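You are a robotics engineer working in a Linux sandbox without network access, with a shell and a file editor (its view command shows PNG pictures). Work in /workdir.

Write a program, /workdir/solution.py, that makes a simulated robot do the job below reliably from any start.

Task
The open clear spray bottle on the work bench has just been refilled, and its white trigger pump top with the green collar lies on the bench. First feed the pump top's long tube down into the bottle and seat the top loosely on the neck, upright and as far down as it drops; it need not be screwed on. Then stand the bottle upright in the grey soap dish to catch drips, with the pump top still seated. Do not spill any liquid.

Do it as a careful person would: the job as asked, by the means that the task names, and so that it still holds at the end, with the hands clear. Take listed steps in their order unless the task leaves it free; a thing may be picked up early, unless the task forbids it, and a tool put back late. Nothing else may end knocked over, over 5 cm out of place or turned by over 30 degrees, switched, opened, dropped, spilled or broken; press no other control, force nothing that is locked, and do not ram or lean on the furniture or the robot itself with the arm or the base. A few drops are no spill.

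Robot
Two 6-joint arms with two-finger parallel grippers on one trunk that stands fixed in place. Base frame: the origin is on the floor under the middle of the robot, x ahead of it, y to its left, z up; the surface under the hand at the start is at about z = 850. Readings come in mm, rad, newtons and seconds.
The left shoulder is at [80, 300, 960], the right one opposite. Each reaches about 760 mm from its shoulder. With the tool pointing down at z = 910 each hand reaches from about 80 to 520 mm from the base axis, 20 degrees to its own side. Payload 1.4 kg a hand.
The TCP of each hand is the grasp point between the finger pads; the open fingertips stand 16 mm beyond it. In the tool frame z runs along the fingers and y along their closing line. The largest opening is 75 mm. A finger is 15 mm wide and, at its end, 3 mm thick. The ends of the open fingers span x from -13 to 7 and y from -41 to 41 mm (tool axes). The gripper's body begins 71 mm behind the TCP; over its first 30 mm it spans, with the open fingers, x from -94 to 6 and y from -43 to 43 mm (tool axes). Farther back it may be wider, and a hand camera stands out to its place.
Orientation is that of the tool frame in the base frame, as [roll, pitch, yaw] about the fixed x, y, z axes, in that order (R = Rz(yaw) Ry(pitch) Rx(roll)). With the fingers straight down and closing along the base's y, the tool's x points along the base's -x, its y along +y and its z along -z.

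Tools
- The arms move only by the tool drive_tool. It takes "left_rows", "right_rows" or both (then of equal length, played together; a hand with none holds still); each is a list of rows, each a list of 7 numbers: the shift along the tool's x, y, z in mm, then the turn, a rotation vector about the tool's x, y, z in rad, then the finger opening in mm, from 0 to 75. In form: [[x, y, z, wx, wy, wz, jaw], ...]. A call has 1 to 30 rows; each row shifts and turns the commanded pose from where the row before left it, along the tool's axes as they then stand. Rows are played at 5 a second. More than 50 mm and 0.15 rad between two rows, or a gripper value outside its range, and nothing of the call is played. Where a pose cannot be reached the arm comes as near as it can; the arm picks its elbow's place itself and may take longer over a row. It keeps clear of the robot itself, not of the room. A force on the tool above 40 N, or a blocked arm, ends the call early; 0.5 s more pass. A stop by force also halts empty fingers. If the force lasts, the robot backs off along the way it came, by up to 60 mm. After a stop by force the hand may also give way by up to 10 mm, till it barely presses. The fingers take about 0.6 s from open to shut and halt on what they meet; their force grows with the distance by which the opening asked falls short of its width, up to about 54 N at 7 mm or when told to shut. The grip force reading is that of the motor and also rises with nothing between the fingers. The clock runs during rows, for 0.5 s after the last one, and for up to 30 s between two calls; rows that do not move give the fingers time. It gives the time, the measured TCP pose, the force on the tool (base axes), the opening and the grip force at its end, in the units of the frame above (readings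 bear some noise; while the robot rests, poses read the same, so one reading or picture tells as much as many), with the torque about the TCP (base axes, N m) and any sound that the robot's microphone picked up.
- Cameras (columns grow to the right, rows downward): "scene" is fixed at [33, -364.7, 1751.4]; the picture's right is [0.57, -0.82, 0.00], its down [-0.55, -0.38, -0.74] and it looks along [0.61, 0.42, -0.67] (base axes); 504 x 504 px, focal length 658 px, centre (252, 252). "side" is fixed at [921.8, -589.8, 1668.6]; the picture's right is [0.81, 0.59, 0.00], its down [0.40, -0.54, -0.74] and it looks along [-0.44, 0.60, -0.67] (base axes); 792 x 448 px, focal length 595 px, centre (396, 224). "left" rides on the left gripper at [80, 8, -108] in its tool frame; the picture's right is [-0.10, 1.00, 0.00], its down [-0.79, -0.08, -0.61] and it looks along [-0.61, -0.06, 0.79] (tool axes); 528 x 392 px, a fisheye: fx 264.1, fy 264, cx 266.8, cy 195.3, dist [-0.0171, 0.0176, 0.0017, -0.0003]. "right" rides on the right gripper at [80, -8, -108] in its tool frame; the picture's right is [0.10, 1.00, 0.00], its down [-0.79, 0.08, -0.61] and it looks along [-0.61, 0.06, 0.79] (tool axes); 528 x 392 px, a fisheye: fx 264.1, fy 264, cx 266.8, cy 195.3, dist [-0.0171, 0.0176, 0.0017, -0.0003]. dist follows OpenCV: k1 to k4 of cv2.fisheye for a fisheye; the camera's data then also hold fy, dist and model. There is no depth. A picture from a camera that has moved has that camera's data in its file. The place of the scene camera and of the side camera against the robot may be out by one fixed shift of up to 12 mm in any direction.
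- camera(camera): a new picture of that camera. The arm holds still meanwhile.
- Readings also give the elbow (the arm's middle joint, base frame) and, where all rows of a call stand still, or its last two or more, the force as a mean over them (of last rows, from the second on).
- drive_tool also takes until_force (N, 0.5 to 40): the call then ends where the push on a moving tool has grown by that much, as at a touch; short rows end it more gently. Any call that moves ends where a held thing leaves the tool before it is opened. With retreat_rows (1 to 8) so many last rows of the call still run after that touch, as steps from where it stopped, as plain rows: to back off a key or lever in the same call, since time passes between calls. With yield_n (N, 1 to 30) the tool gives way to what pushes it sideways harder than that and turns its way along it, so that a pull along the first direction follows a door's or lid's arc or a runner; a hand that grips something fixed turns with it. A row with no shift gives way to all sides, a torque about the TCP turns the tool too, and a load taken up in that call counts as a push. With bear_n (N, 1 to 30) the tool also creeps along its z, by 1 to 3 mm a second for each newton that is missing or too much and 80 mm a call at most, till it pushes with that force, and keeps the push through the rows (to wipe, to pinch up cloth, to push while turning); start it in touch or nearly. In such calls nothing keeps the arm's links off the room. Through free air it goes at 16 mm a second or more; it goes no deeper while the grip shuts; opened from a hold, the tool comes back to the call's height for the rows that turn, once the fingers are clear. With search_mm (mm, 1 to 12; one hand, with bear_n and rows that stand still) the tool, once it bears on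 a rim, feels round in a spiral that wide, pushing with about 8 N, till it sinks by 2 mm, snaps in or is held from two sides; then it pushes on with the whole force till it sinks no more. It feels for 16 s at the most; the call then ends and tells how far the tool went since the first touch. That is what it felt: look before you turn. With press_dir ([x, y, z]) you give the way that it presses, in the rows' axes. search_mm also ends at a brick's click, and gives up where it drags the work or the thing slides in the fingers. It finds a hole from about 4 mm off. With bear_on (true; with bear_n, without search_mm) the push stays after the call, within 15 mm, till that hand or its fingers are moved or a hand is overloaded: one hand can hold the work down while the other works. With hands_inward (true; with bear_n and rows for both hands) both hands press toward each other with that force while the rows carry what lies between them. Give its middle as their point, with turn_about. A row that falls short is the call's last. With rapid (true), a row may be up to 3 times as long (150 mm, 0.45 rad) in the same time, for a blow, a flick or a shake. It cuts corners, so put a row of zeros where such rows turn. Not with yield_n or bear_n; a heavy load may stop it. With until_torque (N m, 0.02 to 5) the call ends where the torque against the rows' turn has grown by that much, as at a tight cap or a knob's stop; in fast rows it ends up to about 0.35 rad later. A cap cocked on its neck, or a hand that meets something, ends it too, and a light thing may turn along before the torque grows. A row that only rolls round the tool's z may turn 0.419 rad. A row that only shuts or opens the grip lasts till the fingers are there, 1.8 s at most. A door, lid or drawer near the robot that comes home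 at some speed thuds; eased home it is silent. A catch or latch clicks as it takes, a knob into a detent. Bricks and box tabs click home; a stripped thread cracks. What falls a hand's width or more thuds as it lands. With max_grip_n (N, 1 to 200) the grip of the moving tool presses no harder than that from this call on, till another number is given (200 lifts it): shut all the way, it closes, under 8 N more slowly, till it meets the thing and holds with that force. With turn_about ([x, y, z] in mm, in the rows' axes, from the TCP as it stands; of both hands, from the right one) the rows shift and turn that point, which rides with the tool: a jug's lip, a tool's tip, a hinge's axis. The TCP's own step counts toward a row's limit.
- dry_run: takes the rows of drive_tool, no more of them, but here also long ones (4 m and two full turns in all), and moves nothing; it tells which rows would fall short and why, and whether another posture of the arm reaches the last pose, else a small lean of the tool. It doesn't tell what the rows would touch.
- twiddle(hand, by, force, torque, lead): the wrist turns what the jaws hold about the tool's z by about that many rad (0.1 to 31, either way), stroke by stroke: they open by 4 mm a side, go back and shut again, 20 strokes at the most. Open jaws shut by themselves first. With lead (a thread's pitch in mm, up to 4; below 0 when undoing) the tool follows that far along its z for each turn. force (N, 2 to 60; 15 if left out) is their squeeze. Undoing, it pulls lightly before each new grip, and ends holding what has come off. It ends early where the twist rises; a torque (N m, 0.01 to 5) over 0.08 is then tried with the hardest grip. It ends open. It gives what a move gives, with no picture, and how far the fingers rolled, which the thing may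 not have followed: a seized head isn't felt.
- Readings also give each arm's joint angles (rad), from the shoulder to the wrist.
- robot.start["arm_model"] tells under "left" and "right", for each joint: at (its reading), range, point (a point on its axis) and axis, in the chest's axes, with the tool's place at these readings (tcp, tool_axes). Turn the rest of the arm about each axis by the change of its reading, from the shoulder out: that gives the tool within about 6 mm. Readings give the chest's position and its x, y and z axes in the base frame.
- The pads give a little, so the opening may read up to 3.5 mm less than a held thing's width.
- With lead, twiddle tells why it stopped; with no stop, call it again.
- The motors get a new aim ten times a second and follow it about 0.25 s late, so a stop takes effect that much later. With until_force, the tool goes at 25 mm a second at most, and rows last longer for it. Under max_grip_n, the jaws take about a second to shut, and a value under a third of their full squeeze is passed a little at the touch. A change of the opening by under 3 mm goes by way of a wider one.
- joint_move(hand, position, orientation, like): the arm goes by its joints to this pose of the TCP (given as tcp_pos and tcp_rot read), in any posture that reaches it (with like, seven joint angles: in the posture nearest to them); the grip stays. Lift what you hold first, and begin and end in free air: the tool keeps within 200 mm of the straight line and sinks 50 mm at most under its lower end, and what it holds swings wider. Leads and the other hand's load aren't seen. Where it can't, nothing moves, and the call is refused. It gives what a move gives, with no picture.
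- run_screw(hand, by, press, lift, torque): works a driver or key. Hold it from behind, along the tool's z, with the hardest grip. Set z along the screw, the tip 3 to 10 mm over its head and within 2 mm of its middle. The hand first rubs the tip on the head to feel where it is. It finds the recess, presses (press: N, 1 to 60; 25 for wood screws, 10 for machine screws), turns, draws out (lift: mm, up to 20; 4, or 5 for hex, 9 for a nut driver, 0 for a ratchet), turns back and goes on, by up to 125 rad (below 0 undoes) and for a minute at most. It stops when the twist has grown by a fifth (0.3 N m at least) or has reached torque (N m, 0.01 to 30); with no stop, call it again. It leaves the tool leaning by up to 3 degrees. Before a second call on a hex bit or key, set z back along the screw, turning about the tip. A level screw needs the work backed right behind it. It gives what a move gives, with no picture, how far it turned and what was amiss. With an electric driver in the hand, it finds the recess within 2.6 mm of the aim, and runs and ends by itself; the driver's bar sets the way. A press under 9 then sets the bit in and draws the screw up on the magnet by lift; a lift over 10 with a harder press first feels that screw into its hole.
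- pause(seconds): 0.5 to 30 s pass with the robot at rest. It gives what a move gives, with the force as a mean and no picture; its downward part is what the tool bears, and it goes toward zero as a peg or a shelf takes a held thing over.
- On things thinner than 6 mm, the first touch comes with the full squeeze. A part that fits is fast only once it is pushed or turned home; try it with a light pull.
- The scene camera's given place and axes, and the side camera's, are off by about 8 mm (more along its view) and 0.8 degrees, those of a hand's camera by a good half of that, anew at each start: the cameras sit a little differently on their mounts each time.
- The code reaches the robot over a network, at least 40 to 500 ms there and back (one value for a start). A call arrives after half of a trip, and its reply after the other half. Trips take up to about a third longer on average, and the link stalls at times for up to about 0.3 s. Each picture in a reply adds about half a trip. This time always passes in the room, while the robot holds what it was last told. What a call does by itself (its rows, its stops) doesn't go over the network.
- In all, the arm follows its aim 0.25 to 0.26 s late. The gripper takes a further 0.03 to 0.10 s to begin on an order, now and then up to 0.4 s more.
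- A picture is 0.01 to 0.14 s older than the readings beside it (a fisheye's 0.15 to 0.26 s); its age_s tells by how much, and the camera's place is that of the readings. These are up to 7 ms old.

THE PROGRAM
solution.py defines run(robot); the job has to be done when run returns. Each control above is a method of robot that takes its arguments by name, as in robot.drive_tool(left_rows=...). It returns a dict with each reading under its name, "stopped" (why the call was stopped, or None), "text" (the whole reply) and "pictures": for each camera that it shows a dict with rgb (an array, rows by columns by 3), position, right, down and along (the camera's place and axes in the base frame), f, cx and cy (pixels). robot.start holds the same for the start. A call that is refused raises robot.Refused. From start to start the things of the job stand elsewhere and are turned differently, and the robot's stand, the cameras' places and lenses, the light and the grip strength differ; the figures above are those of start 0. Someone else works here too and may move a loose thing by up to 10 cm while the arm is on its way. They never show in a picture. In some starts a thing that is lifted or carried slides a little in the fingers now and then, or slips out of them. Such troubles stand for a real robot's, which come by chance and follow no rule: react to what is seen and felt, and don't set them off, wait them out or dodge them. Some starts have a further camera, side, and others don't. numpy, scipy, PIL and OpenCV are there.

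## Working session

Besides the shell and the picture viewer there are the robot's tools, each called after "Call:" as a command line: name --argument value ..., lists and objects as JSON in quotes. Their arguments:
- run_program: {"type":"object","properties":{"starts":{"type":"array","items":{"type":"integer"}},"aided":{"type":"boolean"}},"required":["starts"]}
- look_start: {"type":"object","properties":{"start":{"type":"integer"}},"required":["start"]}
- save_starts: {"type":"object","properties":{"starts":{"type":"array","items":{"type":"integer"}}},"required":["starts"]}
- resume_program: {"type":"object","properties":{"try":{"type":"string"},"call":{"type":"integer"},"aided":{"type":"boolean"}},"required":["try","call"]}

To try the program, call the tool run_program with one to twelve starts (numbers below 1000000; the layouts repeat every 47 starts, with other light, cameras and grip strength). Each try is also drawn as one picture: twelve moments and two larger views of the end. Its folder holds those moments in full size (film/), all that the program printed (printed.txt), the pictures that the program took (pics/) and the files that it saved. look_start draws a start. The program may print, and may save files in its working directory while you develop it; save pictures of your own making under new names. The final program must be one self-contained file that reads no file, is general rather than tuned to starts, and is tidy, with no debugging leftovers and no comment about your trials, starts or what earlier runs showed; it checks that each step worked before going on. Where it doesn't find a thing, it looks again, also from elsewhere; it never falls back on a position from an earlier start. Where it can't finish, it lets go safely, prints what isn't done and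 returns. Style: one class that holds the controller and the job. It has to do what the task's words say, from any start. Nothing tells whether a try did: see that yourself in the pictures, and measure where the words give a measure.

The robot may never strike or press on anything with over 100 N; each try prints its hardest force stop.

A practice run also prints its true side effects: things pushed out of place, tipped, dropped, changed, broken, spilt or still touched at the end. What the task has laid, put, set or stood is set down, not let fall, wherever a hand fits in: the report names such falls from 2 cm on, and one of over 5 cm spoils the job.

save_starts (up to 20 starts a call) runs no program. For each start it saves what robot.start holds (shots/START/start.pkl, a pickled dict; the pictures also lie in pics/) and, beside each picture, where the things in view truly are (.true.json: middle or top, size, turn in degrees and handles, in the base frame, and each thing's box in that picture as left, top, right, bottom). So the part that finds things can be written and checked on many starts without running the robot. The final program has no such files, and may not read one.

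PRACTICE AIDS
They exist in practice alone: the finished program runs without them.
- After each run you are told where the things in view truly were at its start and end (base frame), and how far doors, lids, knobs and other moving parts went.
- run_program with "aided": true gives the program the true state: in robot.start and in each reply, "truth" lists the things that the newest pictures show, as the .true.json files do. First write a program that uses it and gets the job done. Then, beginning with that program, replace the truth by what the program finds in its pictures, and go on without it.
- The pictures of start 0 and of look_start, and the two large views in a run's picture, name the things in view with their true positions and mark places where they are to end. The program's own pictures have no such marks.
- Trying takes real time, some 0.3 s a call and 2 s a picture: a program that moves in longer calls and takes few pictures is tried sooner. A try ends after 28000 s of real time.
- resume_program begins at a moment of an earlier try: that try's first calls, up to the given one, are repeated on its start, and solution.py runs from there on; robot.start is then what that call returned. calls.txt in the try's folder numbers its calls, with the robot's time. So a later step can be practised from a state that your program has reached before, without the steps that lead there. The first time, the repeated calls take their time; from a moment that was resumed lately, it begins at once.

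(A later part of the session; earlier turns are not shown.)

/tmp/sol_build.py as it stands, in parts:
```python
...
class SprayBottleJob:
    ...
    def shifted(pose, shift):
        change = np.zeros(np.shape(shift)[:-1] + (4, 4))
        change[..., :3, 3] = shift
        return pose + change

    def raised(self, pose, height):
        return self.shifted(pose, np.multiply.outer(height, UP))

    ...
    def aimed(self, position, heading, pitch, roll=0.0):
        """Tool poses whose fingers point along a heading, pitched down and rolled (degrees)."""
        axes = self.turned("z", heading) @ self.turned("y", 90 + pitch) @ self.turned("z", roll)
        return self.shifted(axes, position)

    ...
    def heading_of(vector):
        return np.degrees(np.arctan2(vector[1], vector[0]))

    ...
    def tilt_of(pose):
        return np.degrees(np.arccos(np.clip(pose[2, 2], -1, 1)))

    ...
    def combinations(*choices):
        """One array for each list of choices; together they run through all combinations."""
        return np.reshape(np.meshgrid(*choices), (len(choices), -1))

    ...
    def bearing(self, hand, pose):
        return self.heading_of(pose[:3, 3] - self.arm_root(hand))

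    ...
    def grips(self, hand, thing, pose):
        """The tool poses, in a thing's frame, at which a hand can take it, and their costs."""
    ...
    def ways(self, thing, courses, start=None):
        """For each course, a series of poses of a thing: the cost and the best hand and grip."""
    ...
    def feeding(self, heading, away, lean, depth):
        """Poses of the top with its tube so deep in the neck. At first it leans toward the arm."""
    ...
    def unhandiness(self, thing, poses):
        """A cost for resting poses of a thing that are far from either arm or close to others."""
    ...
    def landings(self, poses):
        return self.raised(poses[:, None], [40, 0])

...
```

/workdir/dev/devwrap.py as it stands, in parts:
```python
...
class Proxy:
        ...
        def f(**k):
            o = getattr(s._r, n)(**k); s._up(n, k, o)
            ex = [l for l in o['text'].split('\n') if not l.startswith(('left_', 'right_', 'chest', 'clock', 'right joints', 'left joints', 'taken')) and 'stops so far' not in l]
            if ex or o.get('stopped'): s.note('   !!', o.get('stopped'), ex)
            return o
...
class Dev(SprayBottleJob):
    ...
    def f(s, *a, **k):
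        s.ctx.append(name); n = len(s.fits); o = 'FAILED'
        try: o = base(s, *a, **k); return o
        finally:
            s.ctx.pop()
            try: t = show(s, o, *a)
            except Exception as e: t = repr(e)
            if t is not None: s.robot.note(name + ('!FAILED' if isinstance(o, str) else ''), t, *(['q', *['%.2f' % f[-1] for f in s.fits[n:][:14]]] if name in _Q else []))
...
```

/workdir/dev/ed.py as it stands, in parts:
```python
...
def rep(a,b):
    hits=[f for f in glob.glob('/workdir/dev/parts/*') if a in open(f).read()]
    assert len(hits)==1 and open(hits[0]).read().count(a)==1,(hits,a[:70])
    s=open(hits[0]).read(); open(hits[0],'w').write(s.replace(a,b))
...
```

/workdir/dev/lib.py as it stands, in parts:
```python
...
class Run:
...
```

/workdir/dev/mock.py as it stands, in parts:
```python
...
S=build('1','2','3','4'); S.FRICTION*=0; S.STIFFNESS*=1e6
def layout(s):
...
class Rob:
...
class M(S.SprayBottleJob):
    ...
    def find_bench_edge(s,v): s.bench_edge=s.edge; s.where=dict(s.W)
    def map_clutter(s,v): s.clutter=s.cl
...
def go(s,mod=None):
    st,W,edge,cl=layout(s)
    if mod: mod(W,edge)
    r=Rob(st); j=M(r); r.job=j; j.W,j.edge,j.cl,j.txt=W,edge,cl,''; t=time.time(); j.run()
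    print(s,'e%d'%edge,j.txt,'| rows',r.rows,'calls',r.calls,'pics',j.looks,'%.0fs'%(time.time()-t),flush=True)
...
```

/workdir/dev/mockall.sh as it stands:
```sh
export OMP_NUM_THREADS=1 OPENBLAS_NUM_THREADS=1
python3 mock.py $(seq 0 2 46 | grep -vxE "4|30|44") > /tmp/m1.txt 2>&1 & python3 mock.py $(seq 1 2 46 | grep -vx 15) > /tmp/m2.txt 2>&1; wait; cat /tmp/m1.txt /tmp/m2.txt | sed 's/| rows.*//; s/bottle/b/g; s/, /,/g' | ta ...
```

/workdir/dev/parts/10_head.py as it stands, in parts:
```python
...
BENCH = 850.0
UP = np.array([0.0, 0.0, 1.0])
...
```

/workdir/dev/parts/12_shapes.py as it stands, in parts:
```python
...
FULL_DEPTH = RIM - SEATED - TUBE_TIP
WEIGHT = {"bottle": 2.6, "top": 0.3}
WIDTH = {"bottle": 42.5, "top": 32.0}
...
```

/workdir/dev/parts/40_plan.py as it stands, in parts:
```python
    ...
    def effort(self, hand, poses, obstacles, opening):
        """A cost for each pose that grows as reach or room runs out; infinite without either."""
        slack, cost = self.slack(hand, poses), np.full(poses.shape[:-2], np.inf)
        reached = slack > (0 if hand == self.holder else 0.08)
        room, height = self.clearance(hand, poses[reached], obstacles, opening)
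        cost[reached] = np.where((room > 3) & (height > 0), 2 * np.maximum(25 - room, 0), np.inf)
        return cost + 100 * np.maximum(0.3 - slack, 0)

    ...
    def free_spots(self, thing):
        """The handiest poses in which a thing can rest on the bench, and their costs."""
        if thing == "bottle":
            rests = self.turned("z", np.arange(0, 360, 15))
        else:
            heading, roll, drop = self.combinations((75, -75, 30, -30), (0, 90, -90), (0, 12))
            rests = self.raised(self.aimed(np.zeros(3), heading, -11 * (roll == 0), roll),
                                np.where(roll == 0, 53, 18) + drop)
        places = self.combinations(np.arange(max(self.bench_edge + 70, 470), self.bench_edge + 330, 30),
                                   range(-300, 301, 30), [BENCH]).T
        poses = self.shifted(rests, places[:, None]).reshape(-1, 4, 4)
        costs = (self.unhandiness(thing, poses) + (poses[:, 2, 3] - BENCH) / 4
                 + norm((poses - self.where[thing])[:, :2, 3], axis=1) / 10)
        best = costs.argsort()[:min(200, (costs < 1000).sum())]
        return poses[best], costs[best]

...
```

```bash
cd /workdir; ls runs | tail -10; cat runs/014_start27/dbg.txt | cut -c1-200 | head -120
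```

```text
013_start47
013_start94
014_start0
014_start10
014_start17
014_start22
014_start27
014_start45
014_start7
014_start88
31 calibrate (np.int64(1587), {'left': array([-0. ,  0.3,  0.1,  2.3,  0.5, -1.7]), 'right': array([ 0.1, -0.2, -0. ,  1.1, -1. ,  0.5])})
42 locate bottle True [ 534.3 -252.   849.2] err 2.3 2.0 -0.8 / 2 q 0.77 0.77 0.76 0.76
42 locate dish True [595.8  88.2 849.4] err 0.8 1.2 -0.6 / -1 q 0.40 0.65 0.82 0.83
42 locate_top True [475.8 -84.  867.9] err 0.3 1.8 -0.2 / -0 0 0 depth -1.0 q 0.43 0.64
42 map_clutter (np.float64(360.0), 158)
46 confirm bottle err 0.9 1.1 -0.4 / 1 moved 4.2 q 0.69 0.67
51 confirm bottle err -0.1 0.7 -0.2 / 2 moved 2.6 q 0.64 0.63
57 confirm bottle err 1.4 0.0 0.3 / -0 moved 3.0 q 0.63 0.60
60 pick bottle right gap 40.0 [171.    0.3  -6.2] [ 0.2 -0.   0.3] err 1.4 1.0 0.3 / -0
63 lift 15.0 err 3.4 0.5 1.8 / -0
65 check_hold [171.2   0.7  -7. ] [0.3 1.7 0.3] err 2.5 0.5 1.6 / -0 q 0.58 0.56 0.54
68 lift 42.0 err 5.7 1.9 2.9 / -1
70 check_hold [170.2   0.4  -7.2] [0.2 1.4 0.5] err 5.6 1.5 3.8 / -1 q 0.60 0.59 0.45
73 lift 70.0 err 4.8 1.6 4.0 / -1
75 check_hold [170.6   0.8  -7.8] [0.4 1.5 0.7] err 4.1 1.5 3.6 / -1 q 0.58 0.58 0.42
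77 lift 42.0 err 4.0 2.8 3.7 / -0
79 check_hold [171.7  -0.3  -8.4] [ 0.3  1.  -0. ] err 4.5 1.8 2.7 / -1 q 0.63
81 lift 15.0 err 3.4 1.6 1.9 / -1
83 check_hold [172.4  -0.9  -8.9] [-0.1  1.2 -0.8] err 3.7 0.8 1.2 / -1 q 0.67
85 lift 15.0 err 3.8 0.7 2.1 / -2
87 check_hold [173.3  -1.3  -8.7] [-0.2  1.  -1.3] err 4.2 0.7 1.3 / -2 q 0.65
88 carry_bottle err 4.8 -1.3 0.5 / -2 TRUE bottle [465.  92. 867.] tilt 1 top-b [  10.5 -177.8    1.1] tilt 96
90 lower -0.6 TRUE bottle [467.  92. 850.] tilt 1 top-b [   8.5 -177.8   18.1] tilt 96
93 release TRUE bottle [468.  94. 850.] tilt 0 top-b [   7.5 -179.8   18.1] tilt 96
93 advance False t=106.6
104 locate bottle True [469.9  94.1 849.6] err 1.9 0.1 -0.4 / -2 q 0.82
104 locate dish True [594.6  87.2 849. ] err -0.4 0.2 -1.0 / 1 q 0.68
108 locate_top True [475.3 -84.7 867.2] err -0.2 1.2 -0.9 / -1 0 0 depth -1.0 q 0.60 0.61 0.22 0.24 0.10 0.10 0.12 0.10 0.09 0.09 0.10 0.10 0.10 0.10
108 map_clutter (np.float64(360.0), 165)
112 confirm top err 0.2 0.1 -0.7 / -0 -0 -1 moved 2.1 q 0.58 0.59
116 settle [0.4 0.2 1.8] 0.2
118 confirm top err -0.5 0.0 -0.3 / -1 0 -1 moved 1.4 q 0.56 0.56
121 confirm top err -0.8 -0.1 -0.2 / -2 -0 -0 moved 0.4 q 0.50 0.50
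123 pick top right gap 32.9 [-0.5 -0.6  2.1] [ 123.4 -123.1   -8. ] err -0.3 -0.1 -0.2 / -2 0 -0
128 settle [16.   7.7 -3.6] 4.0
128 lift 110 err 0.4 -1.8 0.7 / -2 -0 -0
130 check_hold [-0.3 -0.7  2. ] [ 123.2 -123.8   -8. ] err 0.4 -2.1 0.8 / -1 -0 0 q 0.56 0.46 0.37 0.33 0.32 0.28 0.44 0.27 0.36 0.29 0.36 0.25 0.26
132 lift 110 err 0.5 -1.8 0.8 / -2 -0 0
139 lower -8.5 TRUE bottle [468.  94. 850.] tilt 0 top-b [  -1.2 -187.4   57.6] tilt 80
142 release TRUE bottle [468.  94. 850.] tilt 0 top-b [ -72.3 -155.6   57. ] tilt 102
142 advance False t=178.5
154 locate bottle True [469.7  94.1 850.3] err 1.7 0.1 0.3 / -2 q 0.82
154 locate dish True [595.   86.9 848.9] err 0.0 -0.1 -1.1 / 0 q 0.68
154 locate_top True [ 499.2 -128.   867.5] err 0.3 1.3 -0.7 / -1 -0 2 depth -1.0 q 0.67 0.38
154 map_clutter (np.float64(360.0), 150)
158 confirm bottle err 1.9 -1.4 0.6 / -3 moved 2.5 q 0.78 0.77
163 confirm bottle err 1.7 -1.7 0.8 / -3 moved 1.4 q 0.73 0.72
166 confirm bottle err 1.9 -1.4 0.8 / -3 moved 0.6 q 0.66 0.67
167 pick bottle left gap 41.4 [168.1   0.1  22.2] [-11.1  -5.1 130.9] err 1.9 -1.4 0.8 / -3
170 lift 15.0 err 2.3 -1.0 2.5 / -3
172 check_hold [170.3   0.7  23.2] [-10.7  -5.2 131.2] err 3.0 -1.4 0.1 / -3 q 0.63
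174 lift 15.0 err 5.2 -3.3 1.4 / -3
176 check_hold [169.1  -1.4  21.1] [-10.5  -3.8 132.3] err 2.6 -4.4 3.0 / -2 q 0.68
177 carry_bottle err 4.0 -3.5 3.4 / -2 TRUE bottle [468.  30. 868.] tilt 2 top-b [  30.9 -159.4    0.2] tilt 96
179 lower 2.2 TRUE bottle [468.  29. 849.] tilt 2 top-b [  30.9 -158.4   19.2] tilt 96
182 release TRUE bottle [474.  27. 850.] tilt 0 top-b [  24.9 -156.4   18.2] tilt 96
182 advance False t=231.4
193 locate bottle True [473.2  27.9 850.4] err -0.8 0.9 0.4 / -2 q 0.76
193 locate dish True [592.4  88.7 848.7] err -2.6 1.7 -1.3 / 1 q 0.69
193 locate_top True [ 499.5 -128.2  867.2] err 0.6 1.2 -1.0 / -1 -0 3 depth -1.0 q 0.65 0.38
193 map_clutter (np.float64(360.0), 131)
197 confirm top err -0.2 1.5 -0.6 / -1 -0 2 moved 2.7 q 0.65 0.65
201 confirm top err -0.6 1.0 -0.3 / -1 -0 2 moved 1.3 q 0.65 0.65
204 confirm top err -1.0 0.8 -0.2 / -0 -1 1 moved 0.7 q 0.60 0.60
205 pick top right gap 33.3 [ 0.5  0.8 -0.1] [ 119.4 -117.9  -17.5] err -0.2 1.2 -0.1 / -1 -0 1
207 lift 110 err -0.9 1.7 1.2 / -1 0 0
209 check_hold [0.5 0.1 0.4] [ 118.9 -118.8  -17.8] err -1.2 1.0 0.2 / -1 -0 1 q 0.50 0.40 0.50 0.15 0.36 0.29 0.31 0.20 0.29 0.24 0.30 0.18 0.33
211 lift 110 err -0.9 0.5 0.1 / -1 -0 1
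215 lower -8.8 TRUE bottle [474.  27. 850.] tilt 0 top-b [  -6.3 -209.7   56.8] tilt 80
218 release TRUE bottle [474.  27. 850.] tilt 0 top-b [ -72.5 -169.4   58.3] tilt 103
218 advance False t=283.7
220    !! None ['heard: thud, thud']
230 locate bottle True [473.   27.6 850.3] err -1.0 0.6 0.3 / -2 q 0.77
230 locate dish True [591.7  88.9 848.6] err -3.3 1.9 -1.4 / 2 q 0.68
234 locate_top False [ 469.8 -179.2  906.6] ? depth -1.0 q 0.08 0.11 0.07 0.10 0.10 0.09 0.08 0.09 0.08 0.10 0.08 0.08 0.09 0.08
248 locate bottle True [473.   28.4 849.3] err -1.0 1.4 -0.7 / -2 q 0.76
248 locate dish True [593.7  88.7 848.4] err -1.3 1.7 -1.6 / -0 q 0.72
252 locate_top False [ 469.8 -179.2  906.6] ? depth -1.0 q 0.09 0.14 0.09 0.09 0.10 0.09 0.09 0.09 0.09 0.11 0.05 0.09 0.10 0.10
252 advance!FAILED FAILED t=328.4
252 recover False
263 locate bottle True [472.9  28.1 850. ] err -1.1 1.1 0.0 / -2 q 0.77
263 locate dish True [593.   88.7 848.3] err -2.0 1.7 -1.7 / 1 q 0.68
267 locate_top False [ 469.8 -179.2  906.6] ? depth -1.0 q 0.10 0.13 0.09 0.09 0.09 0.10 0.09 0.09 0.10 0.10 0.09 0.09 0.10 0.09
281 locate bottle True [472.6  28.6 849.1] err -1.4 1.6 -0.9 / -2 q 0.76
281 locate dish True [593.6  89.  848. ] err -1.4 2.0 -2.0 / -1 q 0.72
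285 locate_top False [ 469.8 -179.2  906.6] ? depth -1.0 q 0.10 0.12 0.09 0.10 0.09 0.11 0.08 0.09 0.10 0.11 0.08 0.09 0.09 0.09
285 advance!FAILED FAILED t=369.6
285 recover True
296 locate bottle True [472.5  27.9 850.4] err -1.5 0.9 0.4 / -2 q 0.75
296 locate dish True [591.3  89.4 848.2] err -3.7 2.4 -1.8 / 2 q 0.68
300 locate_top False [ 469.8 -179.2  906.6] ? depth -1.0 q 0.10 0.11 0.09 0.10 0.08 0.11 0.09 0.11 0.10 0.12 0.09 0.09 0.10 0.10
314 locate bottle True [472.7  28.7 849.5] err -1.3 1.7 -0.5 / -2 q 0.75
314 locate dish True [594.   89.1 848.1] err -1.0 2.1 -1.9 / -0 q 0.73
318 locate_top False [ 469.8 -179.2  906.6] ? depth -1.0 q 0.12 0.12 0.11 0.10 0.09 0.11 0.11 0.10 0.05 0.12 0.10 0.11 0.10 0.05
318 advance!FAILED FAILED t=411.1
318 recover True
329 locate bottle True [472.7  27.8 850.2] err -1.3 0.8 0.2 / -2 q 0.76
329 locate dish True [591.5  88.9 848.3] err -3.5 1.9 -1.7 / -0 q 0.70
333 locate_top False [ 469.8 -179.2  906.6] ? depth -1.0 q 0.09 0.11 0.09 0.09 0.09 0.08 0.09 0.09 0.08 0.10 0.07 0.09 0.08 0.08
347 locate bottle True [473.   28.5 849.3] err -1.0 1.5 -0.7 / -2 q 0.76
347 locate dish True [594.5  89.  848.2] err -0.5 2.0 -1.8 / -1 q 0.73
351 locate_top False [ 469.8 -179.2  906.6] ? depth -1.0 q 0.09 0.12 0.08 0.10 0.10 0.10 0.09 0.10 0.08 0.12 0.09 0.10 0.10 0.09
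351 advance!FAILED FAILED t=452.1
351 recover True
362 locate bottle True [472.7  27.8 850.2] err -1.3 0.8 0.2 / -2 q 0.76
362 locate dish True [592.8  88.7 848.1] err -2.2 1.7 -1.9 / 1 q 0.68
366 locate_top False [ 469.8 -179.2  906.6] ? depth -1.0 q 0.10 0.13 0.10 0.10 0.10 0.11 0.09 0.09 0.04 0.12 0.09 0.10 0.05 0.04
380 locate bottle True [472.8  28.5 849.3] err -1.2 1.5 -0.7 / -2 q 0.75
380 locate dish True [594.1  88.7 848. ] err -0.9 1.7 -2.0 / -1 q 0.73
384 locate_top False [ 469.8 -179.2  906.6] ? depth -1.0 q 0.09 0.11 0.08 0.09 0.10 0.09 0.08 0.08 0.08 0.10 0.08 0.08 0.08 0.08
384 advance!FAILED FAILED t=493.5
384 recover True
395 locate bottle True [472.7  28.  850.1] err -1.3 1.0 0.1 / -2 q 0.76
395 locate dish True [592.8  88.9 848.1] err -2.2 1.9 -1.9 / 2 q 0.69
399 locate_top False [ 469.8 -179.2  906.6] ? depth -1.0 q 0.10 0.12 0.08 0.09 0.09 0.12 0.09 0.09 0.09 0.12 0.08 0.08 0.09 0.10
413 locate bottle True [472.9  28.6 849.3] err -1.1 1.6 -0.7 / -2 q 0.76
413 locate dish True [594.6  88.8 848. ] err -0.4 1.8 -2.0 / -1 q 0.73
417 locate_top False [ 469.8 -179.2  906.6] ? depth -1.0 q 0.11 0.14 0.09 0.10 0.09 0.12 0.11 0.10 0.05 0.14 0.08 0.10 0.09 0.10
417 advance!FAILED FAILED t=534.8
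417 recover True
```

```bash
cd /workdir; ls runs/014_start27 runs/014_start27/film; cat dev/mock.py | head -80; cat dev/devwrap.py
```

```text
runs/014_start27:
calls.txt
dbg.txt
dev.pkl
film
film.png
pics
printed.txt
solution.py

runs/014_start27/film:
00_0s.png
01_25s.png
02_70s.png
03_92s.png
04_119s.png
05_171s.png
06_224s.png
07_313s.png
08_391s.png
09_483s.png
10_666s.png
11_705s.png
from lib import *
import sys,time
S=build('1','2','3','4'); S.FRICTION*=0; S.STIFFNESS*=1e6
def layout(s):
    t={}
    for k in starts():
        if k%47==s:
            for c in ('left','right','side','scene'):
                try: t.update(truth(k,c))
                except FileNotFoundError: pass
            break
    J=S.SprayBottleJob; W={'bottle':tpose(t,'spray bottle'),'dish':tpose(t,'soap dish')}
    c=t['spray head']['centre']
    W['top']=ttop(t) if s==27 else J.shifted(J.turned('z',-91)@J.turned('y',79),[c[0]-1,c[1]-78,902.7])
    edge=[v['centre'][0]-211 for n,v in t.items() if 'drawer' in n][0]
    cl=[np.r_[v['centre'],60 if 'jug' in n else 35] for n,v in t.items() if any(w in n for w in('jug','sponge','funnel','vial','bar of'))]
    return load(k),W,edge,np.array(cl)
class Rob:
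    class Refused(Exception): pass
    def __init__(s,st): s.start=st; s.o=dict(st); s.o['text']=''; s.o['stopped']=None; s.rows=0; s.calls=0; s.room=99
    def drive_tool(s,max_grip_n,**k):
        s.o=dict(s.o); s.calls+=1; j=s.job
        for n,rows in k.items():
            h=n[:-5]; T=j.read_pose(h); assert 0<len(rows)<=30
            for r in rows:
                assert np.linalg.norm(r[:3])<=50 and np.linalg.norm(r[3:6])<=.15
                T=T@j.frame(r[:3],r[3:6])
            s.o[h+'_tcp_pos']=T[:3,3]; s.o[h+'_tcp_rot']=Rot.from_matrix(T[:3,:3]).as_euler('xyz'); s.o[h+'_finger_gap']=max(r[6],getattr(j,'w',36))
        s.rows+=len(rows); return s.o
class M(S.SprayBottleJob):
    looks=0
    def look(s,h): s.looks+=1; return {'hand':h}
    def calibrate(s,v): return 999
    def find_bench_edge(s,v): s.bench_edge=s.edge; s.where=dict(s.W)
    def map_clutter(s,v): s.clutter=s.cl
    def locate(s,*a): return True
    def locate_top(s,v):
        if s.tube_depth()>0:
            for h in S.SIDE: s.watch(h,s.raised(s.where['bottle'],233),8,290)
        return True
    def confirm(s,*a): pass
    def check_hold(s,*a): pass
    def sight_neck(s): return np.zeros(3)
    def cheapest(s,th,c,*a):
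        s.c=c.min(initial=999); return super().cheapest(th,c,*a)
    def pick(s,p):
        s.w=S.WIDTH[p.thing]; s.txt+=' c%.0f'%s.c
        T=s.where[p.thing]@p.grip; s.txt+=' %s:%s(%.0f,%.0f)'%(p.hand[0],p.thing,s.heading_of(p.grip[:3,2] if p.thing=='top' else T[:3,2]),s.tilt_of(p.grip)-90); super().pick(p)
    def feed_tube(s,st): s.txt+=' feed%s'%st.round().astype(int).tolist(); super().feed_tube(st); s.txt+=' ang%.0f'%(s.heading_of(s.pose('right')[:3,2])-s.heading_of(s.pose('left')[:3,2]))
    def put_aside(s): th=s.held; super().put_aside(); s.txt+=' aside%s'%s.where[th][:2,3].round()
    def release(s):
        for th in s.holds: s.holds[th]=np.linalg.inv(s.pose(s.holder))@s.raised(s.where[th],5)
        super().release()
def go(s,mod=None):
    st,W,edge,cl=layout(s)
    if mod: mod(W,edge)
    r=Rob(st); j=M(r); r.job=j; j.W,j.edge,j.cl,j.txt=W,edge,cl,''; t=time.time(); j.run()
    print(s,'e%d'%edge,j.txt,'| rows',r.rows,'calls',r.calls,'pics',j.looks,'%.0fs'%(time.time()-t),flush=True)
if __name__=='__main__':
    import warnings; warnings.simplefilter('ignore')
    for s in [int(a) for a in sys.argv[1:]] or sorted({k%47 for k in starts()}): go(s)


import pickle as _pickle, traceback as _tb
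np.set_printoptions(suppress=True, linewidth=200, precision=1)
class Proxy:
    def __init__(s, r):
        s._r = r; s.start = r.start; s.Refused = r.Refused; s.log = []; s.t = {}; s.f = open('dbg.txt', 'w'); s._up('start', {}, r.start)
    def _up(s, n, k, o):
        s.fresh = {a['name']: a for a in o.get('truth') or []}; s.t.update(s.fresh)
        s.log.append((n, k, {**o, 'pictures': None, 'truth': {n: a for n, a in s.fresh.items() if 'spray' in n or n in ('trigger', 'soap dish')}}))
    def note(s, *a): print(len(s.log) - 1, *a, file=s.f, flush=True)
    def __getattr__(s, n):
        def f(**k):
            o = getattr(s._r, n)(**k); s._up(n, k, o)
            ex = [l for l in o['text'].split('\n') if not l.startswith(('left_', 'right_', 'chest', 'clock', 'right joints', 'left joints', 'taken')) and 'stops so far' not in l]
            if ex or o.get('stopped'): s.note('   !!', o.get('stopped'), ex)
            return o
        return f
    def true(s, thing):
        J = SprayBottleJob; t = s.fresh
        n = {'bottle': 'spray bottle', 'neck': 'spray bottle', 'dish': 'soap dish'}.get(thing)
        if n:
            a = s.t.get(n)
            return a and J.frame(a['centre'][:2] + [a['foot_top_z'][0]], (0, 0, np.radians(a['yaw'])))
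        if not all(k in t for k in ('spray nozzle', 'trigger', 'spray head')): return None
        x = np.array(t['spray nozzle']['axis']); y = np.array(t['trigger']['axis'])
        loc = np.array([[0, 0, 0], [40.6, 0, 120.3], [29.9, 0, 112.2], [47.6, 0, 120.3]])
        w = np.array([t['spray head']['centre'], t['spray nozzle']['pivot'], t['trigger']['pivot'], t['spray nozzle']['centre']])
        R = Rotation.align_vectors(np.vstack([w - w.mean(0), 100 * x, 100 * y]), np.vstack([loc - loc.mean(0), [100, 0, 0], [0, 100, 0]]))[0]
        return J.frame(w.mean(0) + R.apply([0, 0, 79.5] - loc.mean(0)), R.as_rotvec())
class Dev(SprayBottleJob):
    def __init__(s, r): super().__init__(r); s.fits = []; s.views = {}; s.ctx = []
    def look(s, hand):
        v = super().look(hand); v['i'] = len(s.robot.log) - 1; v['true'] = {t: s.robot.true(t) for t in ('bottle', 'dish', 'top')}; s.views[v['i']] = {**v, 'rgb': cv2.imencode('.png', v['rgb'])[1]}; return v
    def e(s, thing, T=None, G=None):
        T = s.where.get(thing) if T is None else T; G = s.robot.true(thing) if G is None else G
        if T is None or G is None: return '?'
        r = np.degrees(s.turn_of(inv(G) @ T)) if thing in ('top', 'cap', 'collar') else [(s.heading_of(T[:3, 0]) - s.heading_of(G[:3, 0]) + 90) % 180 - 90]
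        return 'err ' + ' '.join('%.1f' % x for x in (T - G)[:3, 3]) + ' / ' + ' '.join('%.0f' % x for x in r)
    def fit(s, shape, views, start, spread):
        T, q = super().fit(shape, views, start, spread); s.fits.append((s.ctx[-1], shape, [v['i'] for v in views], start, spread, T, q)); return T, q
    def rel(s):
        b, t, d = (s.robot.true(k) for k in ('bottle', 'top', 'dish'))
        if b is None: return ''
        return 'TRUE bottle %s tilt %s' % (b[:3, 3], s.robot.t['spray bottle']['tilt']) + ('' if t is None else ' top-b %s tilt %.0f' % ((t - b)[:3, 3], s.tilt_of(t))) + (' in dish %s %.0f' % ((inv(d) @ b)[:3, 3], s.heading_of((inv(d) @ b)[:3, 0])) if d is not None and s.apart(d, b)[0] < 90 else '')
def _wrap(name, show):
    base = getattr(SprayBottleJob, name)
    def f(s, *a, **k):
        s.ctx.append(name); n = len(s.fits); o = 'FAILED'
        try: o = base(s, *a, **k); return o
        finally:
            s.ctx.pop()
            try: t = show(s, o, *a)
            except Exception as e: t = repr(e)
            if t is not None: s.robot.note(name + ('!FAILED' if isinstance(o, str) else ''), t, *(['q', *['%.2f' % f[-1] for f in s.fits[n:][:14]]] if name in _Q else []))
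    f.__name__ = name; setattr(Dev, name, f)
_Q = ('locate', 'locate_top', 'confirm', 'check_hold')
_h = lambda s: '%s %s' % (s.holds[s.held][:3, 3], np.degrees(s.turn_of(s.turned('y', 90) @ s.holds[s.held]))) if s.held else ''
for _n, _s in dict(
    calibrate=lambda s, o, v: (o, {h: np.degrees(s.joint_error[h]) for h in SIDE}), map_clutter=lambda s, o, v: (s.bench_edge, len(s.clutter)),
    locate=lambda s, o, t, v: f'{t} {o} {s.where[t][:3, 3]} {s.e(t)}', locate_top=lambda s, o, v: f'{o} {s.where["top"][:3, 3]} {s.e("top")} depth {s.tube_depth():.1f}',
    confirm=lambda s, o, t, v, r=True: f'{t} {s.e(t)} moved {s.apart(s.fits[-1][3], s.fits[-1 if isinstance(o, str) or not r else -2][5])[0]:.1f}', check_hold=lambda s, o, v: f'{_h(s)} {s.e(s.held)}',
    sight_neck=lambda s, o: f'{o} est {(s.where["top"] - s.where["bottle"])[:3, 3]} {s.rel()}', pick=lambda s, o, p: f'{p.thing} {p.hand} gap {s.gap(p.hand)} {_h(s)} {s.e(p.thing)}',
    release=lambda s, o: s.rel(), lower=lambda s, o, g: f'{s.where[s.held][2, 3] - g[2, 3]:.1f} {s.rel()}', seat_collar=lambda s, o, g: f'{s.tube_depth():.1f} {s.rel()}',
    plan_feeding=lambda s, o, *a: o and f'{o.hand} {o.goal}', lift=lambda s, o, h: f'{h} {s.e(s.held)}', carry_bottle=lambda s, o, *w: f'{s.e("bottle")} {s.rel()}',
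    settle=lambda s, o, h, g, *a: '%s %.1f' % ((s.pose(h) - g)[:3, 3], np.degrees(s.apart(s.pose(h), g)[1])) if s.apart(s.pose(h), g)[0] > (a[0] if a else 2) else None,
    advance=lambda s, o: f'{o} t={s.reading["clock"]}', recover=lambda s, o, g: g).items(): _wrap(_n, _s)
def run(robot):
    r = Proxy(robot); j = Dev(r)
    try: globals().get('experiment', Dev.run)(j)
    except Exception: r.note(_tb.format_exc()); raise
    finally:
        _pickle.dump(dict(log=r.log, fits=j.fits, views=j.views,
                          state={k: getattr(j, k) for k in ('joint_error', 'base_error', 'mount_error', 'unblocked', 'where', 'clutter', 'bench_edge')}), open('dev.pkl', 'wb'))
```

```bash
cd /workdir/dev; cat lib.py | head -70; cat sum.py; cat ed.py; python mock.py 27
```

```text
from common import *
import types
def build(*pats):
    src=''.join(open(f).read() for p in pats for f in sorted(glob.glob('/workdir/dev/parts/'+p+'*')))
    m=types.ModuleType('sol'); open('/tmp/sol_build.py','w').write(src); exec(compile(src,'/tmp/sol_build.py','exec'),m.__dict__); return m
class Fake:
    def __init__(s,start): s.start=start
    class Refused(Exception): pass
def replay(S,name,ncal=18):
    """job object calibrated from the log, and all hand views with truth and tool poses"""
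    L=runlog(name); f=Fake(L[0][2]); j=S.SprayBottleJob(f); V=[]; t={a['name']:a for a in L[0][2].get('truth') or []}
    for i,(n,k,o) in enumerate(L):
        if 'right_tcp_pos' in o: j.reading=o
        fresh={a['name']:a for a in o.get('truth') or []}; t={**t,**fresh}
        if n=='camera' and k['camera'] in('left','right'):
            f.camera=lambda camera,o=o:o
            v=j.look(k['camera']); v.update(i=i,t=t,fresh=fresh,reading=j.reading); V.append(v)
    c=f'/tmp/cal_{name}.pkl'
    if not os.path.exists(c):
        j.calibrate(V[:ncal]); pickle.dump((j.joint_error,j.base_error,j.mount_error,j.unblocked,[v['pose'] for v in V[:ncal]]),open(c,'wb'))
    j.joint_error,j.base_error,j.mount_error,j.unblocked,P=pickle.load(open(c,'rb'))
    for n,v in enumerate(V):
        v['pose']=P[n] if n<len(P) else j.camera_pose(v); j.reading=v['reading']; v['tools']={h:j.pose(h) for h in('left','right')}
    return j,V
def tpose(t,name):
    a=t[name]; T=np.eye(4); T[:3,:3]=Rot.from_euler('z',a['yaw'],True).as_matrix(); T[:3,3]=a['centre'][:2]+[a['foot_top_z'][0]]; return T
def ttop(t):
    p,R=toppose(t); T=np.eye(4); T[:3,:3]=R; T[:3,3]=p+R@[4,0,-3.5]; return T
def rect(v,T,ax,ar,br,s,grid=10,off=(0,0,0)):
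    return rectify(v,T[:3,3]+T[:3,:3]@off,T[:3,ax[0]],T[:3,ax[1]],ar,br,s,v['pose'][:3,:3],v['pose'][:3,3],grid)
def draw(j,v,items,s=1):
    im=cv2.resize(v['rgb'],None,fx=s,fy=s,interpolation=cv2.INTER_CUBIC)
    for parts,T in items:
        if T is None: continue
        for p in parts:
            for u in j.outline(p,v,T)[1]: cv2.circle(im,tuple(np.int32((u+.5)*s)),0 if s<2 else 1,(255,0,0),-1)
    return np.ascontiguousarray(im[::-1,::-1])
def err(j,T,G,sym=False):
    if T is None: return None
    d=T[:3,3]-G[:3,3]; r=np.degrees(j.turn_of(np.linalg.inv(G)@T))
    if sym: r=np.array([0,0,(j.heading_of(T[:3,0])-j.heading_of(G[:3,0])+90)%180-90])
    return ' '.join('%5.1f'%x for x in np.r_[d,r[2:] if sym else r])
def tr(t): return {'bottle':tpose(t,'spray bottle'),'dish':tpose(t,'soap dish'),'top':ttop(t)}
class Run:
    def __init__(s,S,name):
        s.dir=sorted(glob.glob(f'/workdir/runs/*{name}'))[-1]; s.__dict__.update(pickle.load(open(s.dir+'/dev.pkl','rb')))
        s.j=S.SprayBottleJob(Fake(s.log[0][2])); s.j.__dict__.update(s.state)
    def view(s,i):
        v=dict(s.views[i]); v['rgb']=cv2.imdecode(v['rgb'],1); return v
    def show(s,i,half=None,z=1,centre=None,tint=False):
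        v=s.view(i); F={}
        for f in s.fits:
            if i in f[2] and (f[1] not in F or f[-1]>F[f[1]][-1]): F[f[1]]=f
        if tint: m=s.j.maps(v); v['rgb']=np.dstack([np.uint8(np.clip(80+m['tint']*1200,0,255)*(.4+.6*m['free']))]*3)
        SH=s.j.fit.__globals__['SHAPES']
        im=draw(s.j,v,[(SH[k],f[5]) for k,f in F.items()],z)
        if half:
            u=(np.array([527,391])-s.j.project(v,centre if centre is not None else list(F.values())[-1][5][:3,3]))*z
            im=cv2.getRectSubPix(im,(int(2*half*z),int(2*half*z)),tuple(map(float,u)))
        return label(im,i)
import sys,glob,re
for d in sorted(glob.glob(f'/workdir/runs/{sys.argv[1]}*')):
    L=open(d+'/dbg.txt').read().split('\n'); o=[]
    for l in L:
        w=l.split(' ')
        if len(w)<2: continue
        if 'FAILED' in w[1] and not w[1].startswith(('advance','recover')): o.append(w[0]+':'+w[1][:-6])
        elif w[1]=='pick': o.append(f'{w[0]}:{w[3][0].upper()}{w[2][0]}')
        elif w[1]=='sight_neck': o.append('.')
        elif w[1]=='seat_collar': o.append('seat'+w[2])
        elif '!!' in l: o.append(w[0]+'!!'+l.split('!!')[1][:60])
    rel=[l for l in L if ' release ' in l]; adv=[l for l in L if ' advance' in l]
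    print(d.split('_start')[1],' '.join(o).replace('. ','.'),'|',adv and adv[-1].split('advance')[1],'|',rel and re.sub(r' +',' ',rel[-1].split(']',1)[-1]))
import glob
def rep(a,b):
    hits=[f for f in glob.glob('/workdir/dev/parts/*') if a in open(f).read()]
    assert len(hits)==1 and open(hits[0]).read().count(a)==1,(hits,a[:70])
    s=open(hits[0]).read(); open(hits[0],'w').write(s.replace(a,b))
def method(name,text):
    """replace a whole method (text may hold several, or be empty)"""
    import re
    for f in glob.glob('/workdir/dev/parts/*'):
        s=open(f).read(); m=re.search(r'(    @staticmethod\n)?    def %s\(.*\n(?:        .*\n|\n(?=        ))*'%name,s)
        if m:
            t=text.strip('\n'); open(f,'w').write(s[:m.start()]+t+'\n'+s[m.end():] if t else s[:m.start()-1]+s[m.end():]); return
    raise KeyError(name)
27 e360  c73 r:bottle(29,0) aside[470.  60.] c195 r:top(-90,16) aside[ 470. -180.] c12 r:top(0,-8) feed[40, -30, 0] ang100 c14 r:bottle(24,0) | rows 916 calls 126 pics 108 3s
```

View /workdir/runs/014_start27/film/05_171s.png

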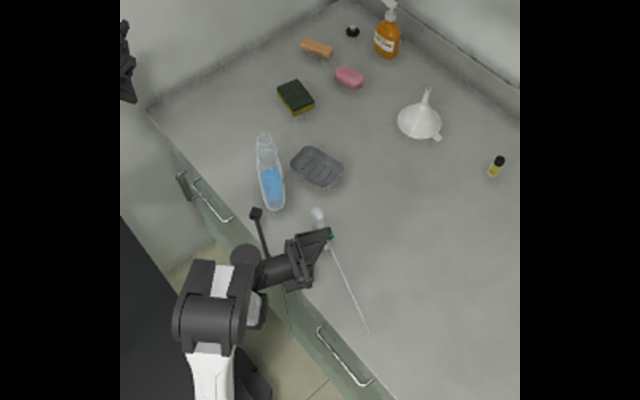

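```bash
cd /workdir/dev; bash mockall.sh 2>&1 | cut -d'|' -f1 | cut -c1-150
```

```text
0 e360  c34 r:top(12,-8) feed[0,12,13] ang60 c80 r:b(-1,0) aside[500.  -0.] c26 r:b(15,-10) 
2 e310  c17 r:top(0,0) feed[16,16,13] ang80 c10 r:b(-9,-10) 
6 e310  c64 l:b(-66,0) aside[590.   0.] c40 r:top(12,0) feed[24,30,13] ang100 c15 l:b(-48,0) 
8 e310  c28 r:top(12,8) feed[0,15,13] ang80 c21 r:b(-38,0) 
10 e260  c23 r:top(0,8) feed[24,23,9] ang100 c10 l:b(-13,-10) 
12 e360  c60 r:b(31,0) aside[470.  -0.] c40 r:top(12,16) feed[24,36,13] ang100 c16 l:b(-24,0) 
14 e360  c46 r:top(12,-8) feed[8,16,13] ang70 c14 r:b(52,-10) 
16 e310  c31 r:top(12,0) feed[352,3,5] ang70 c12 r:b(-5,0) 
18 e260  c36 r:top(0,8) feed[16,17,13] ang80 c11 r:b(-7,-10) 
20 e310  c26 r:top(12,0) feed[16,26,9] ang100 c12 l:b(11,0) 
22 e510  c28 r:top(12,0) feed[16,19,13] ang80 c10 l:b(-22,-10) 
24 e360  c31 r:top(12,0) feed[16,25,13] ang80 c11 l:b(-49,-10) 
26 e360  c21 r:top(12,0) feed[8,19,9] ang80 c13 r:b(66,0) 
28 e410  c49 l:b(-28,0) aside[570.   0.] c41 r:top(12,8) feed[16,30,13] ang100 c12 l:b(18,0) 
32 e410  c46 r:b(11,0) aside[570.  -0.] c42 r:top(12,8) feed[16,30,13] ang100 c12 l:b(-9,-10) 
34 e310  c31 r:top(0,16) feed[24,22,13] ang80 c10 l:b(1,-10) 
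36 e310  c61 l:b(-14,0) aside[470. 120.] c28 r:top(12,0) feed[32,46,9] ang100 c26 l:b(-51,0) 
38 e310  c17 r:top(0,0) feed[16,16,13] ang70 c11 r:b(28,-10) 
40 e360  c52 r:top(24,-8) feed[0,23,13] ang80 c17 l:b(-16,-10) 
42 e310  c23 r:top(12,0) feed[16,27,9] ang100 c11 l:b(-35,-10) 
46 e260  c24 r:top(0,8) feed[16,14,13] ang80 c12 r:b(43,-10) 
1 e310  c17 r:top(0,0) feed[8,8,9] ang70 c15 r:b(40,-10) 
3 e410  c41 r:top(12,8) feed[8,20,13] ang80 c10 l:b(-8,-10) 
5 e360  c34 r:top(12,0) feed[0,11,5] ang80 c12 r:b(1,0) 
7 e360  c33 r:top(12,0) feed[0,15,13] ang70 c10 r:b(-18,-10) 
9 e410  c68 r:b(33,0) aside[570. -90.] c33 r:top(0,16) feed[24,22,13] ang80 c12 r:b(27,0) 
11 e410  c81 r:b(12,0) aside[480.  30.] c20 r:top(12,0) feed[24,38,5] ang100 c13 r:b(81,0) 
13 e360  c21 r:top(12,0) feed[8,11,9] ang80 c12 r:b(3,0) 
17 e360  c45 r:b(18,0) aside[470.  60.] c21 r:top(12,0) feed[32,41,5] ang100 c16 l:b(12,0) 
19 e360  c53 r:b(21,0) aside[470. -30.] c31 r:top(12,8) feed[40,33,9] ang100 c12 l:b(-24,0) 
21 e310  c20 r:top(0,0) feed[24,20,13] ang80 c10 r:b(36,-10) 
23 e410  c42 r:top(12,0) feed[24,35,13] ang100 c53 l:b(19,0) aside[510.   0.] c22 l:b(-15,-10) 
25 e360  c28 r:top(12,0) feed[8,17,13] ang80 c31 l:b(-33,-10) 
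27 e360  c73 r:b(29,0) aside[470.  60.] c195 r:top(-90,16) aside[ 470. -180.] c12 r:top(0,-8) feed[40,-30,0] ang100 c14 r:b(24,0) 
29 e460  c31 r:top(12,0) feed[8,19,13] ang80 c26 l:b(-27,-10) 
31 e310  c71 r:b(18,0) aside[470. 120.] c25 r:top(12,0) feed[32,46,9] ang100 c13 l:b(18,0) 
33 e310  c28 r:top(12,0) feed[0,11,13] ang70 c51 r:b(4,0) aside[500.   0.] c12 l:b(3,0) 
35 e260  c41 r:b(47,0) aside[560.   0.] c33 r:top(0,8) feed[32,31,13] ang100 c14 l:b(-39,0) 
37 e310  c43 r:top(12,-8) feed[0,15,13] ang70 c43 r:b(57,-10) 
39 e310  c26 r:top(0,8) feed[24,21,13] ang80 c11 l:b(-40,-10) 
41 e260  c12 r:top(0,0) feed[32,19,5] ang100 c12 r:b(33,0) 
43 e460  c30 r:top(12,0) feed[16,27,13] ang100 c10 l:b(15,-10) 
45 e310  c21 r:top(12,0) feed[16,24,9] ang100 c23 r:b(73,0) 
```

```bash
cd /workdir/dev; cat > /tmp/e1.py <<'EOF'
from ed import *
rep('''        reached = slack > (0 if hand == self.holder else 0.08)
''','''        reached = (slack > (0 if hand == self.holder else 0.08)) & (abs(poses[..., 2, 1]) < 0.6)
''')
rep('''        """A cost for each pose that grows as reach or room runs out; infinite without either."""
''','''        """A cost for each pose that grows as reach or room runs out.

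        It is infinite without either, or with one finger under the other, which could not let go.
        """
''')
rep('''            heading, roll, drop = self.combinations((75, -75, 30, -30), (0, 90, -90), (0, 12))
            rests = self.raised(self.aimed(np.zeros(3), heading, -11 * (roll == 0), roll),
                                np.where(roll == 0, 53, 18) + drop)
''','''            rests = np.concatenate([self.aimed(height * UP, np.arange(0, 360, 15), pitch, roll)
                                    for height, pitch, roll in TOP_RESTS])
''')
rep('''        costs = (self.unhandiness(thing, poses) + (poses[:, 2, 3] - BENCH) / 4
                 + norm((poses - self.where[thing])[:, :2, 3], axis=1) / 10)
''','''        distances = norm((poses - self.where[thing])[:, :2, 3], axis=1)
        costs = self.unhandiness(thing, poses) + distances / 10
''')
rep('''WEIGHT = {''','''# How the top rests on its nozzle and on either side: height, pitch and roll.
TOP_RESTS = [(50, -12, 0), (18, 4, 90), (18, 4, -90)]
WEIGHT = {''')
EOF
PYTHONPATH=. python /tmp/e1.py; python - <<'EOF'
from mock import *
st,W,edge,cl=layout(27); print(W['top'].round(2)); print(layout(0)[1]['top'].round(2))
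J=S.SprayBottleJob; j=J(Rob(st)); print(j.aimed(np.zeros(3),-90,-12,0).round(2)); print(j.aimed(np.zeros(3),-90,4,90).round(2))
go(27)
R=Run(S,'014_start7'); print(R.fits[-1][0]); print([f[5].round(2) for f in R.fits if f[1]=='top'][3])
EOF
```

```text
[[  0.89   0.03  -0.45 475.5 ]
 [ -0.44  -0.14  -0.89 -85.81]
 [ -0.09   0.99  -0.11 868.12]
 [  0.     0.     0.     1.  ]]
[[  -0.      1.     -0.02  511.  ]
 [  -0.19   -0.02   -0.98 -283.  ]
 [  -0.98    0.      0.19  902.7 ]
 [   0.      0.      0.      1.  ]]
[[ 0.    1.    0.    0.  ]
 [-0.21  0.   -0.98  0.  ]
 [-0.98  0.    0.21  0.  ]
 [ 0.    0.    0.    1.  ]]
[[ 1.    0.    0.    0.  ]
 [ 0.   -0.07 -1.    0.  ]
 [-0.    1.   -0.07  0.  ]
 [ 0.    0.    0.    1.  ]]
Not done: the bottle is not seen standing in the dish with its top seated.
27 e360  c73 r:bottle(29,0) aside[470.  60.] c300 r:top(-90,16) aside[470. -90.] c299 r:top(-90,16) aside[470. -90.] c299 r:top(-90,16) aside[470. -90.] c299 r:top(-90,16) aside[470. -90.] c299 r:top(-90,16) aside[470. -90.] c299 r:top(-90,16) aside[470. -90.] c299 r:top(-90,16) aside[470. -90.] c299 r:top(-90,16) aside[470. -90.] c299 r:top(-90,16) aside[470. -90.] c299 r:top(-90,16) aside[470. -90.] c299 r:top(-90,16) aside[470. -90.] c299 r:top(-90,16) aside[470. -90.] c299 r:top(-90,16) aside[470. -90.] | rows 1946 calls 303 pics 226 7s
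locate_top
[[  -0.04    1.     -0.01  547.59]
 [  -0.18   -0.01   -0.98 -241.23]
 [  -0.98   -0.04    0.18  898.04]
 [   0.      0.      0.      1.  ]]/tmp/sol_build.py:452: UserWarning: Gimbal lock detected. Setting third angle to zero since it is not possible to uniquely determine all angles.
  return self.drive({hand: self.commands(hand, np.vstack(postures))})
/tmp/sol_build.py:358: UserWarning: Gimbal lock detected. Setting third angle to zero since it is not possible to uniquely determine all angles.
  self.drive({hand: self.commands(hand, self.joints_for(hand, np.array(poses[1:])), lag)})
/tmp/sol_build.py:376: UserWarning: Gimbal lock detected. Setting third angle to zero since it is not possible to uniquely determine all angles.
  self.drive({hand: []}, rest=2)
/tmp/sol_build.py:372: UserWarning: Gimbal lock detected. Setting third angle to zero since it is not possible to uniquely determine all angles.
  self.drive({hand: self.line(self.command[hand], goal, 10, 0.04)})
```

```bash
cd /workdir/dev; sed -i 's/TOP_RESTS = .*/TOP_RESTS = [(49, -11, 0), (18, 6, 90), (18, 6, -90)]/' parts/12_shapes.py; cat > t23.py <<'EOF'
from mock import *
import warnings; warnings.simplefilter('ignore')
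st,W,edge,cl=layout(27); W['bottle'][:2,3]=470,60
r=Rob(st); j=M(r); r.job=j; j.W,j.edge,j.cl,j.txt=W,edge,cl,''; j.find_bench_edge(0); j.map_clutter(0)
for h in S.SIDE:
    g,c=j.grips(h,'top',W['top']); print(h,[(round(j.heading_of(x[:3,2])),round(j.tilt_of(x)-90),round(x[2,0]),round(k)) for x,k in zip(g,c)])
rests=np.concatenate([j.aimed(height*S.UP,np.arange(0,360,15),pitch,roll) for height,pitch,roll in S.TOP_RESTS[1:2]])
places=j.combinations(np.arange(410,600,30),range(-360,301,30),[850]).T
spots=j.shifted(rests,places[:,None]).reshape(-1,4,4); u=j.unhandiness('top',spots)
costs,ch=j.ways('top',j.landings(spots))
b=np.array([j.bearing(h,j.where['bottle']) for h in S.SIDE])
on=np.min([j.ways('top',j.landings(spots),g)[0] for a in (0,90,-90) for g in j.feeding(b+a,b,13,-30)],0)
tot=costs+u+on
for i in tot.argsort()[:12]: print(spots[i][:3,3],round(j.heading_of(-spots[i][:3,2])),costs[i].round(),u[i].round(),on[i].round())
EOF
python t23.py
```

```text
left []
right [(-82, 0, 1, 106), (-82, 0, 1, 112), (-82, 8, 1, 85), (-82, 8, 1, 90), (-90, 8, 1, 100), (-82, 16, 1, 86), (-82, 16, 1, 92), (-90, 16, 1, 86), (-90, 16, 1, 92)]
[ 470. -120.  868.] -45 86.0 23.0 66.0
[ 470. -120.  868.] -60 93.0 23.0 66.0
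[ 470. -150.  868.] -60 89.0 34.0 63.0
[470. -90. 868.] -45 90.0 32.0 70.0
[ 470. -150.  868.] -45 86.0 34.0 71.0
[ 470. -180.  868.] -60 87.0 46.0 62.0
[ 500. -120.  868.] -45 93.0 34.0 71.0
[ 470. -210.  868.] -60 86.0 57.0 61.0
[ 470. -180.  868.] -75 94.0 46.0 65.0
[ 500. -150.  868.] -60 95.0 45.0 66.0
[ 500. -150.  868.] -45 88.0 45.0 74.0
[ 470. -180.  868.] -45 86.0 46.0 77.0
```

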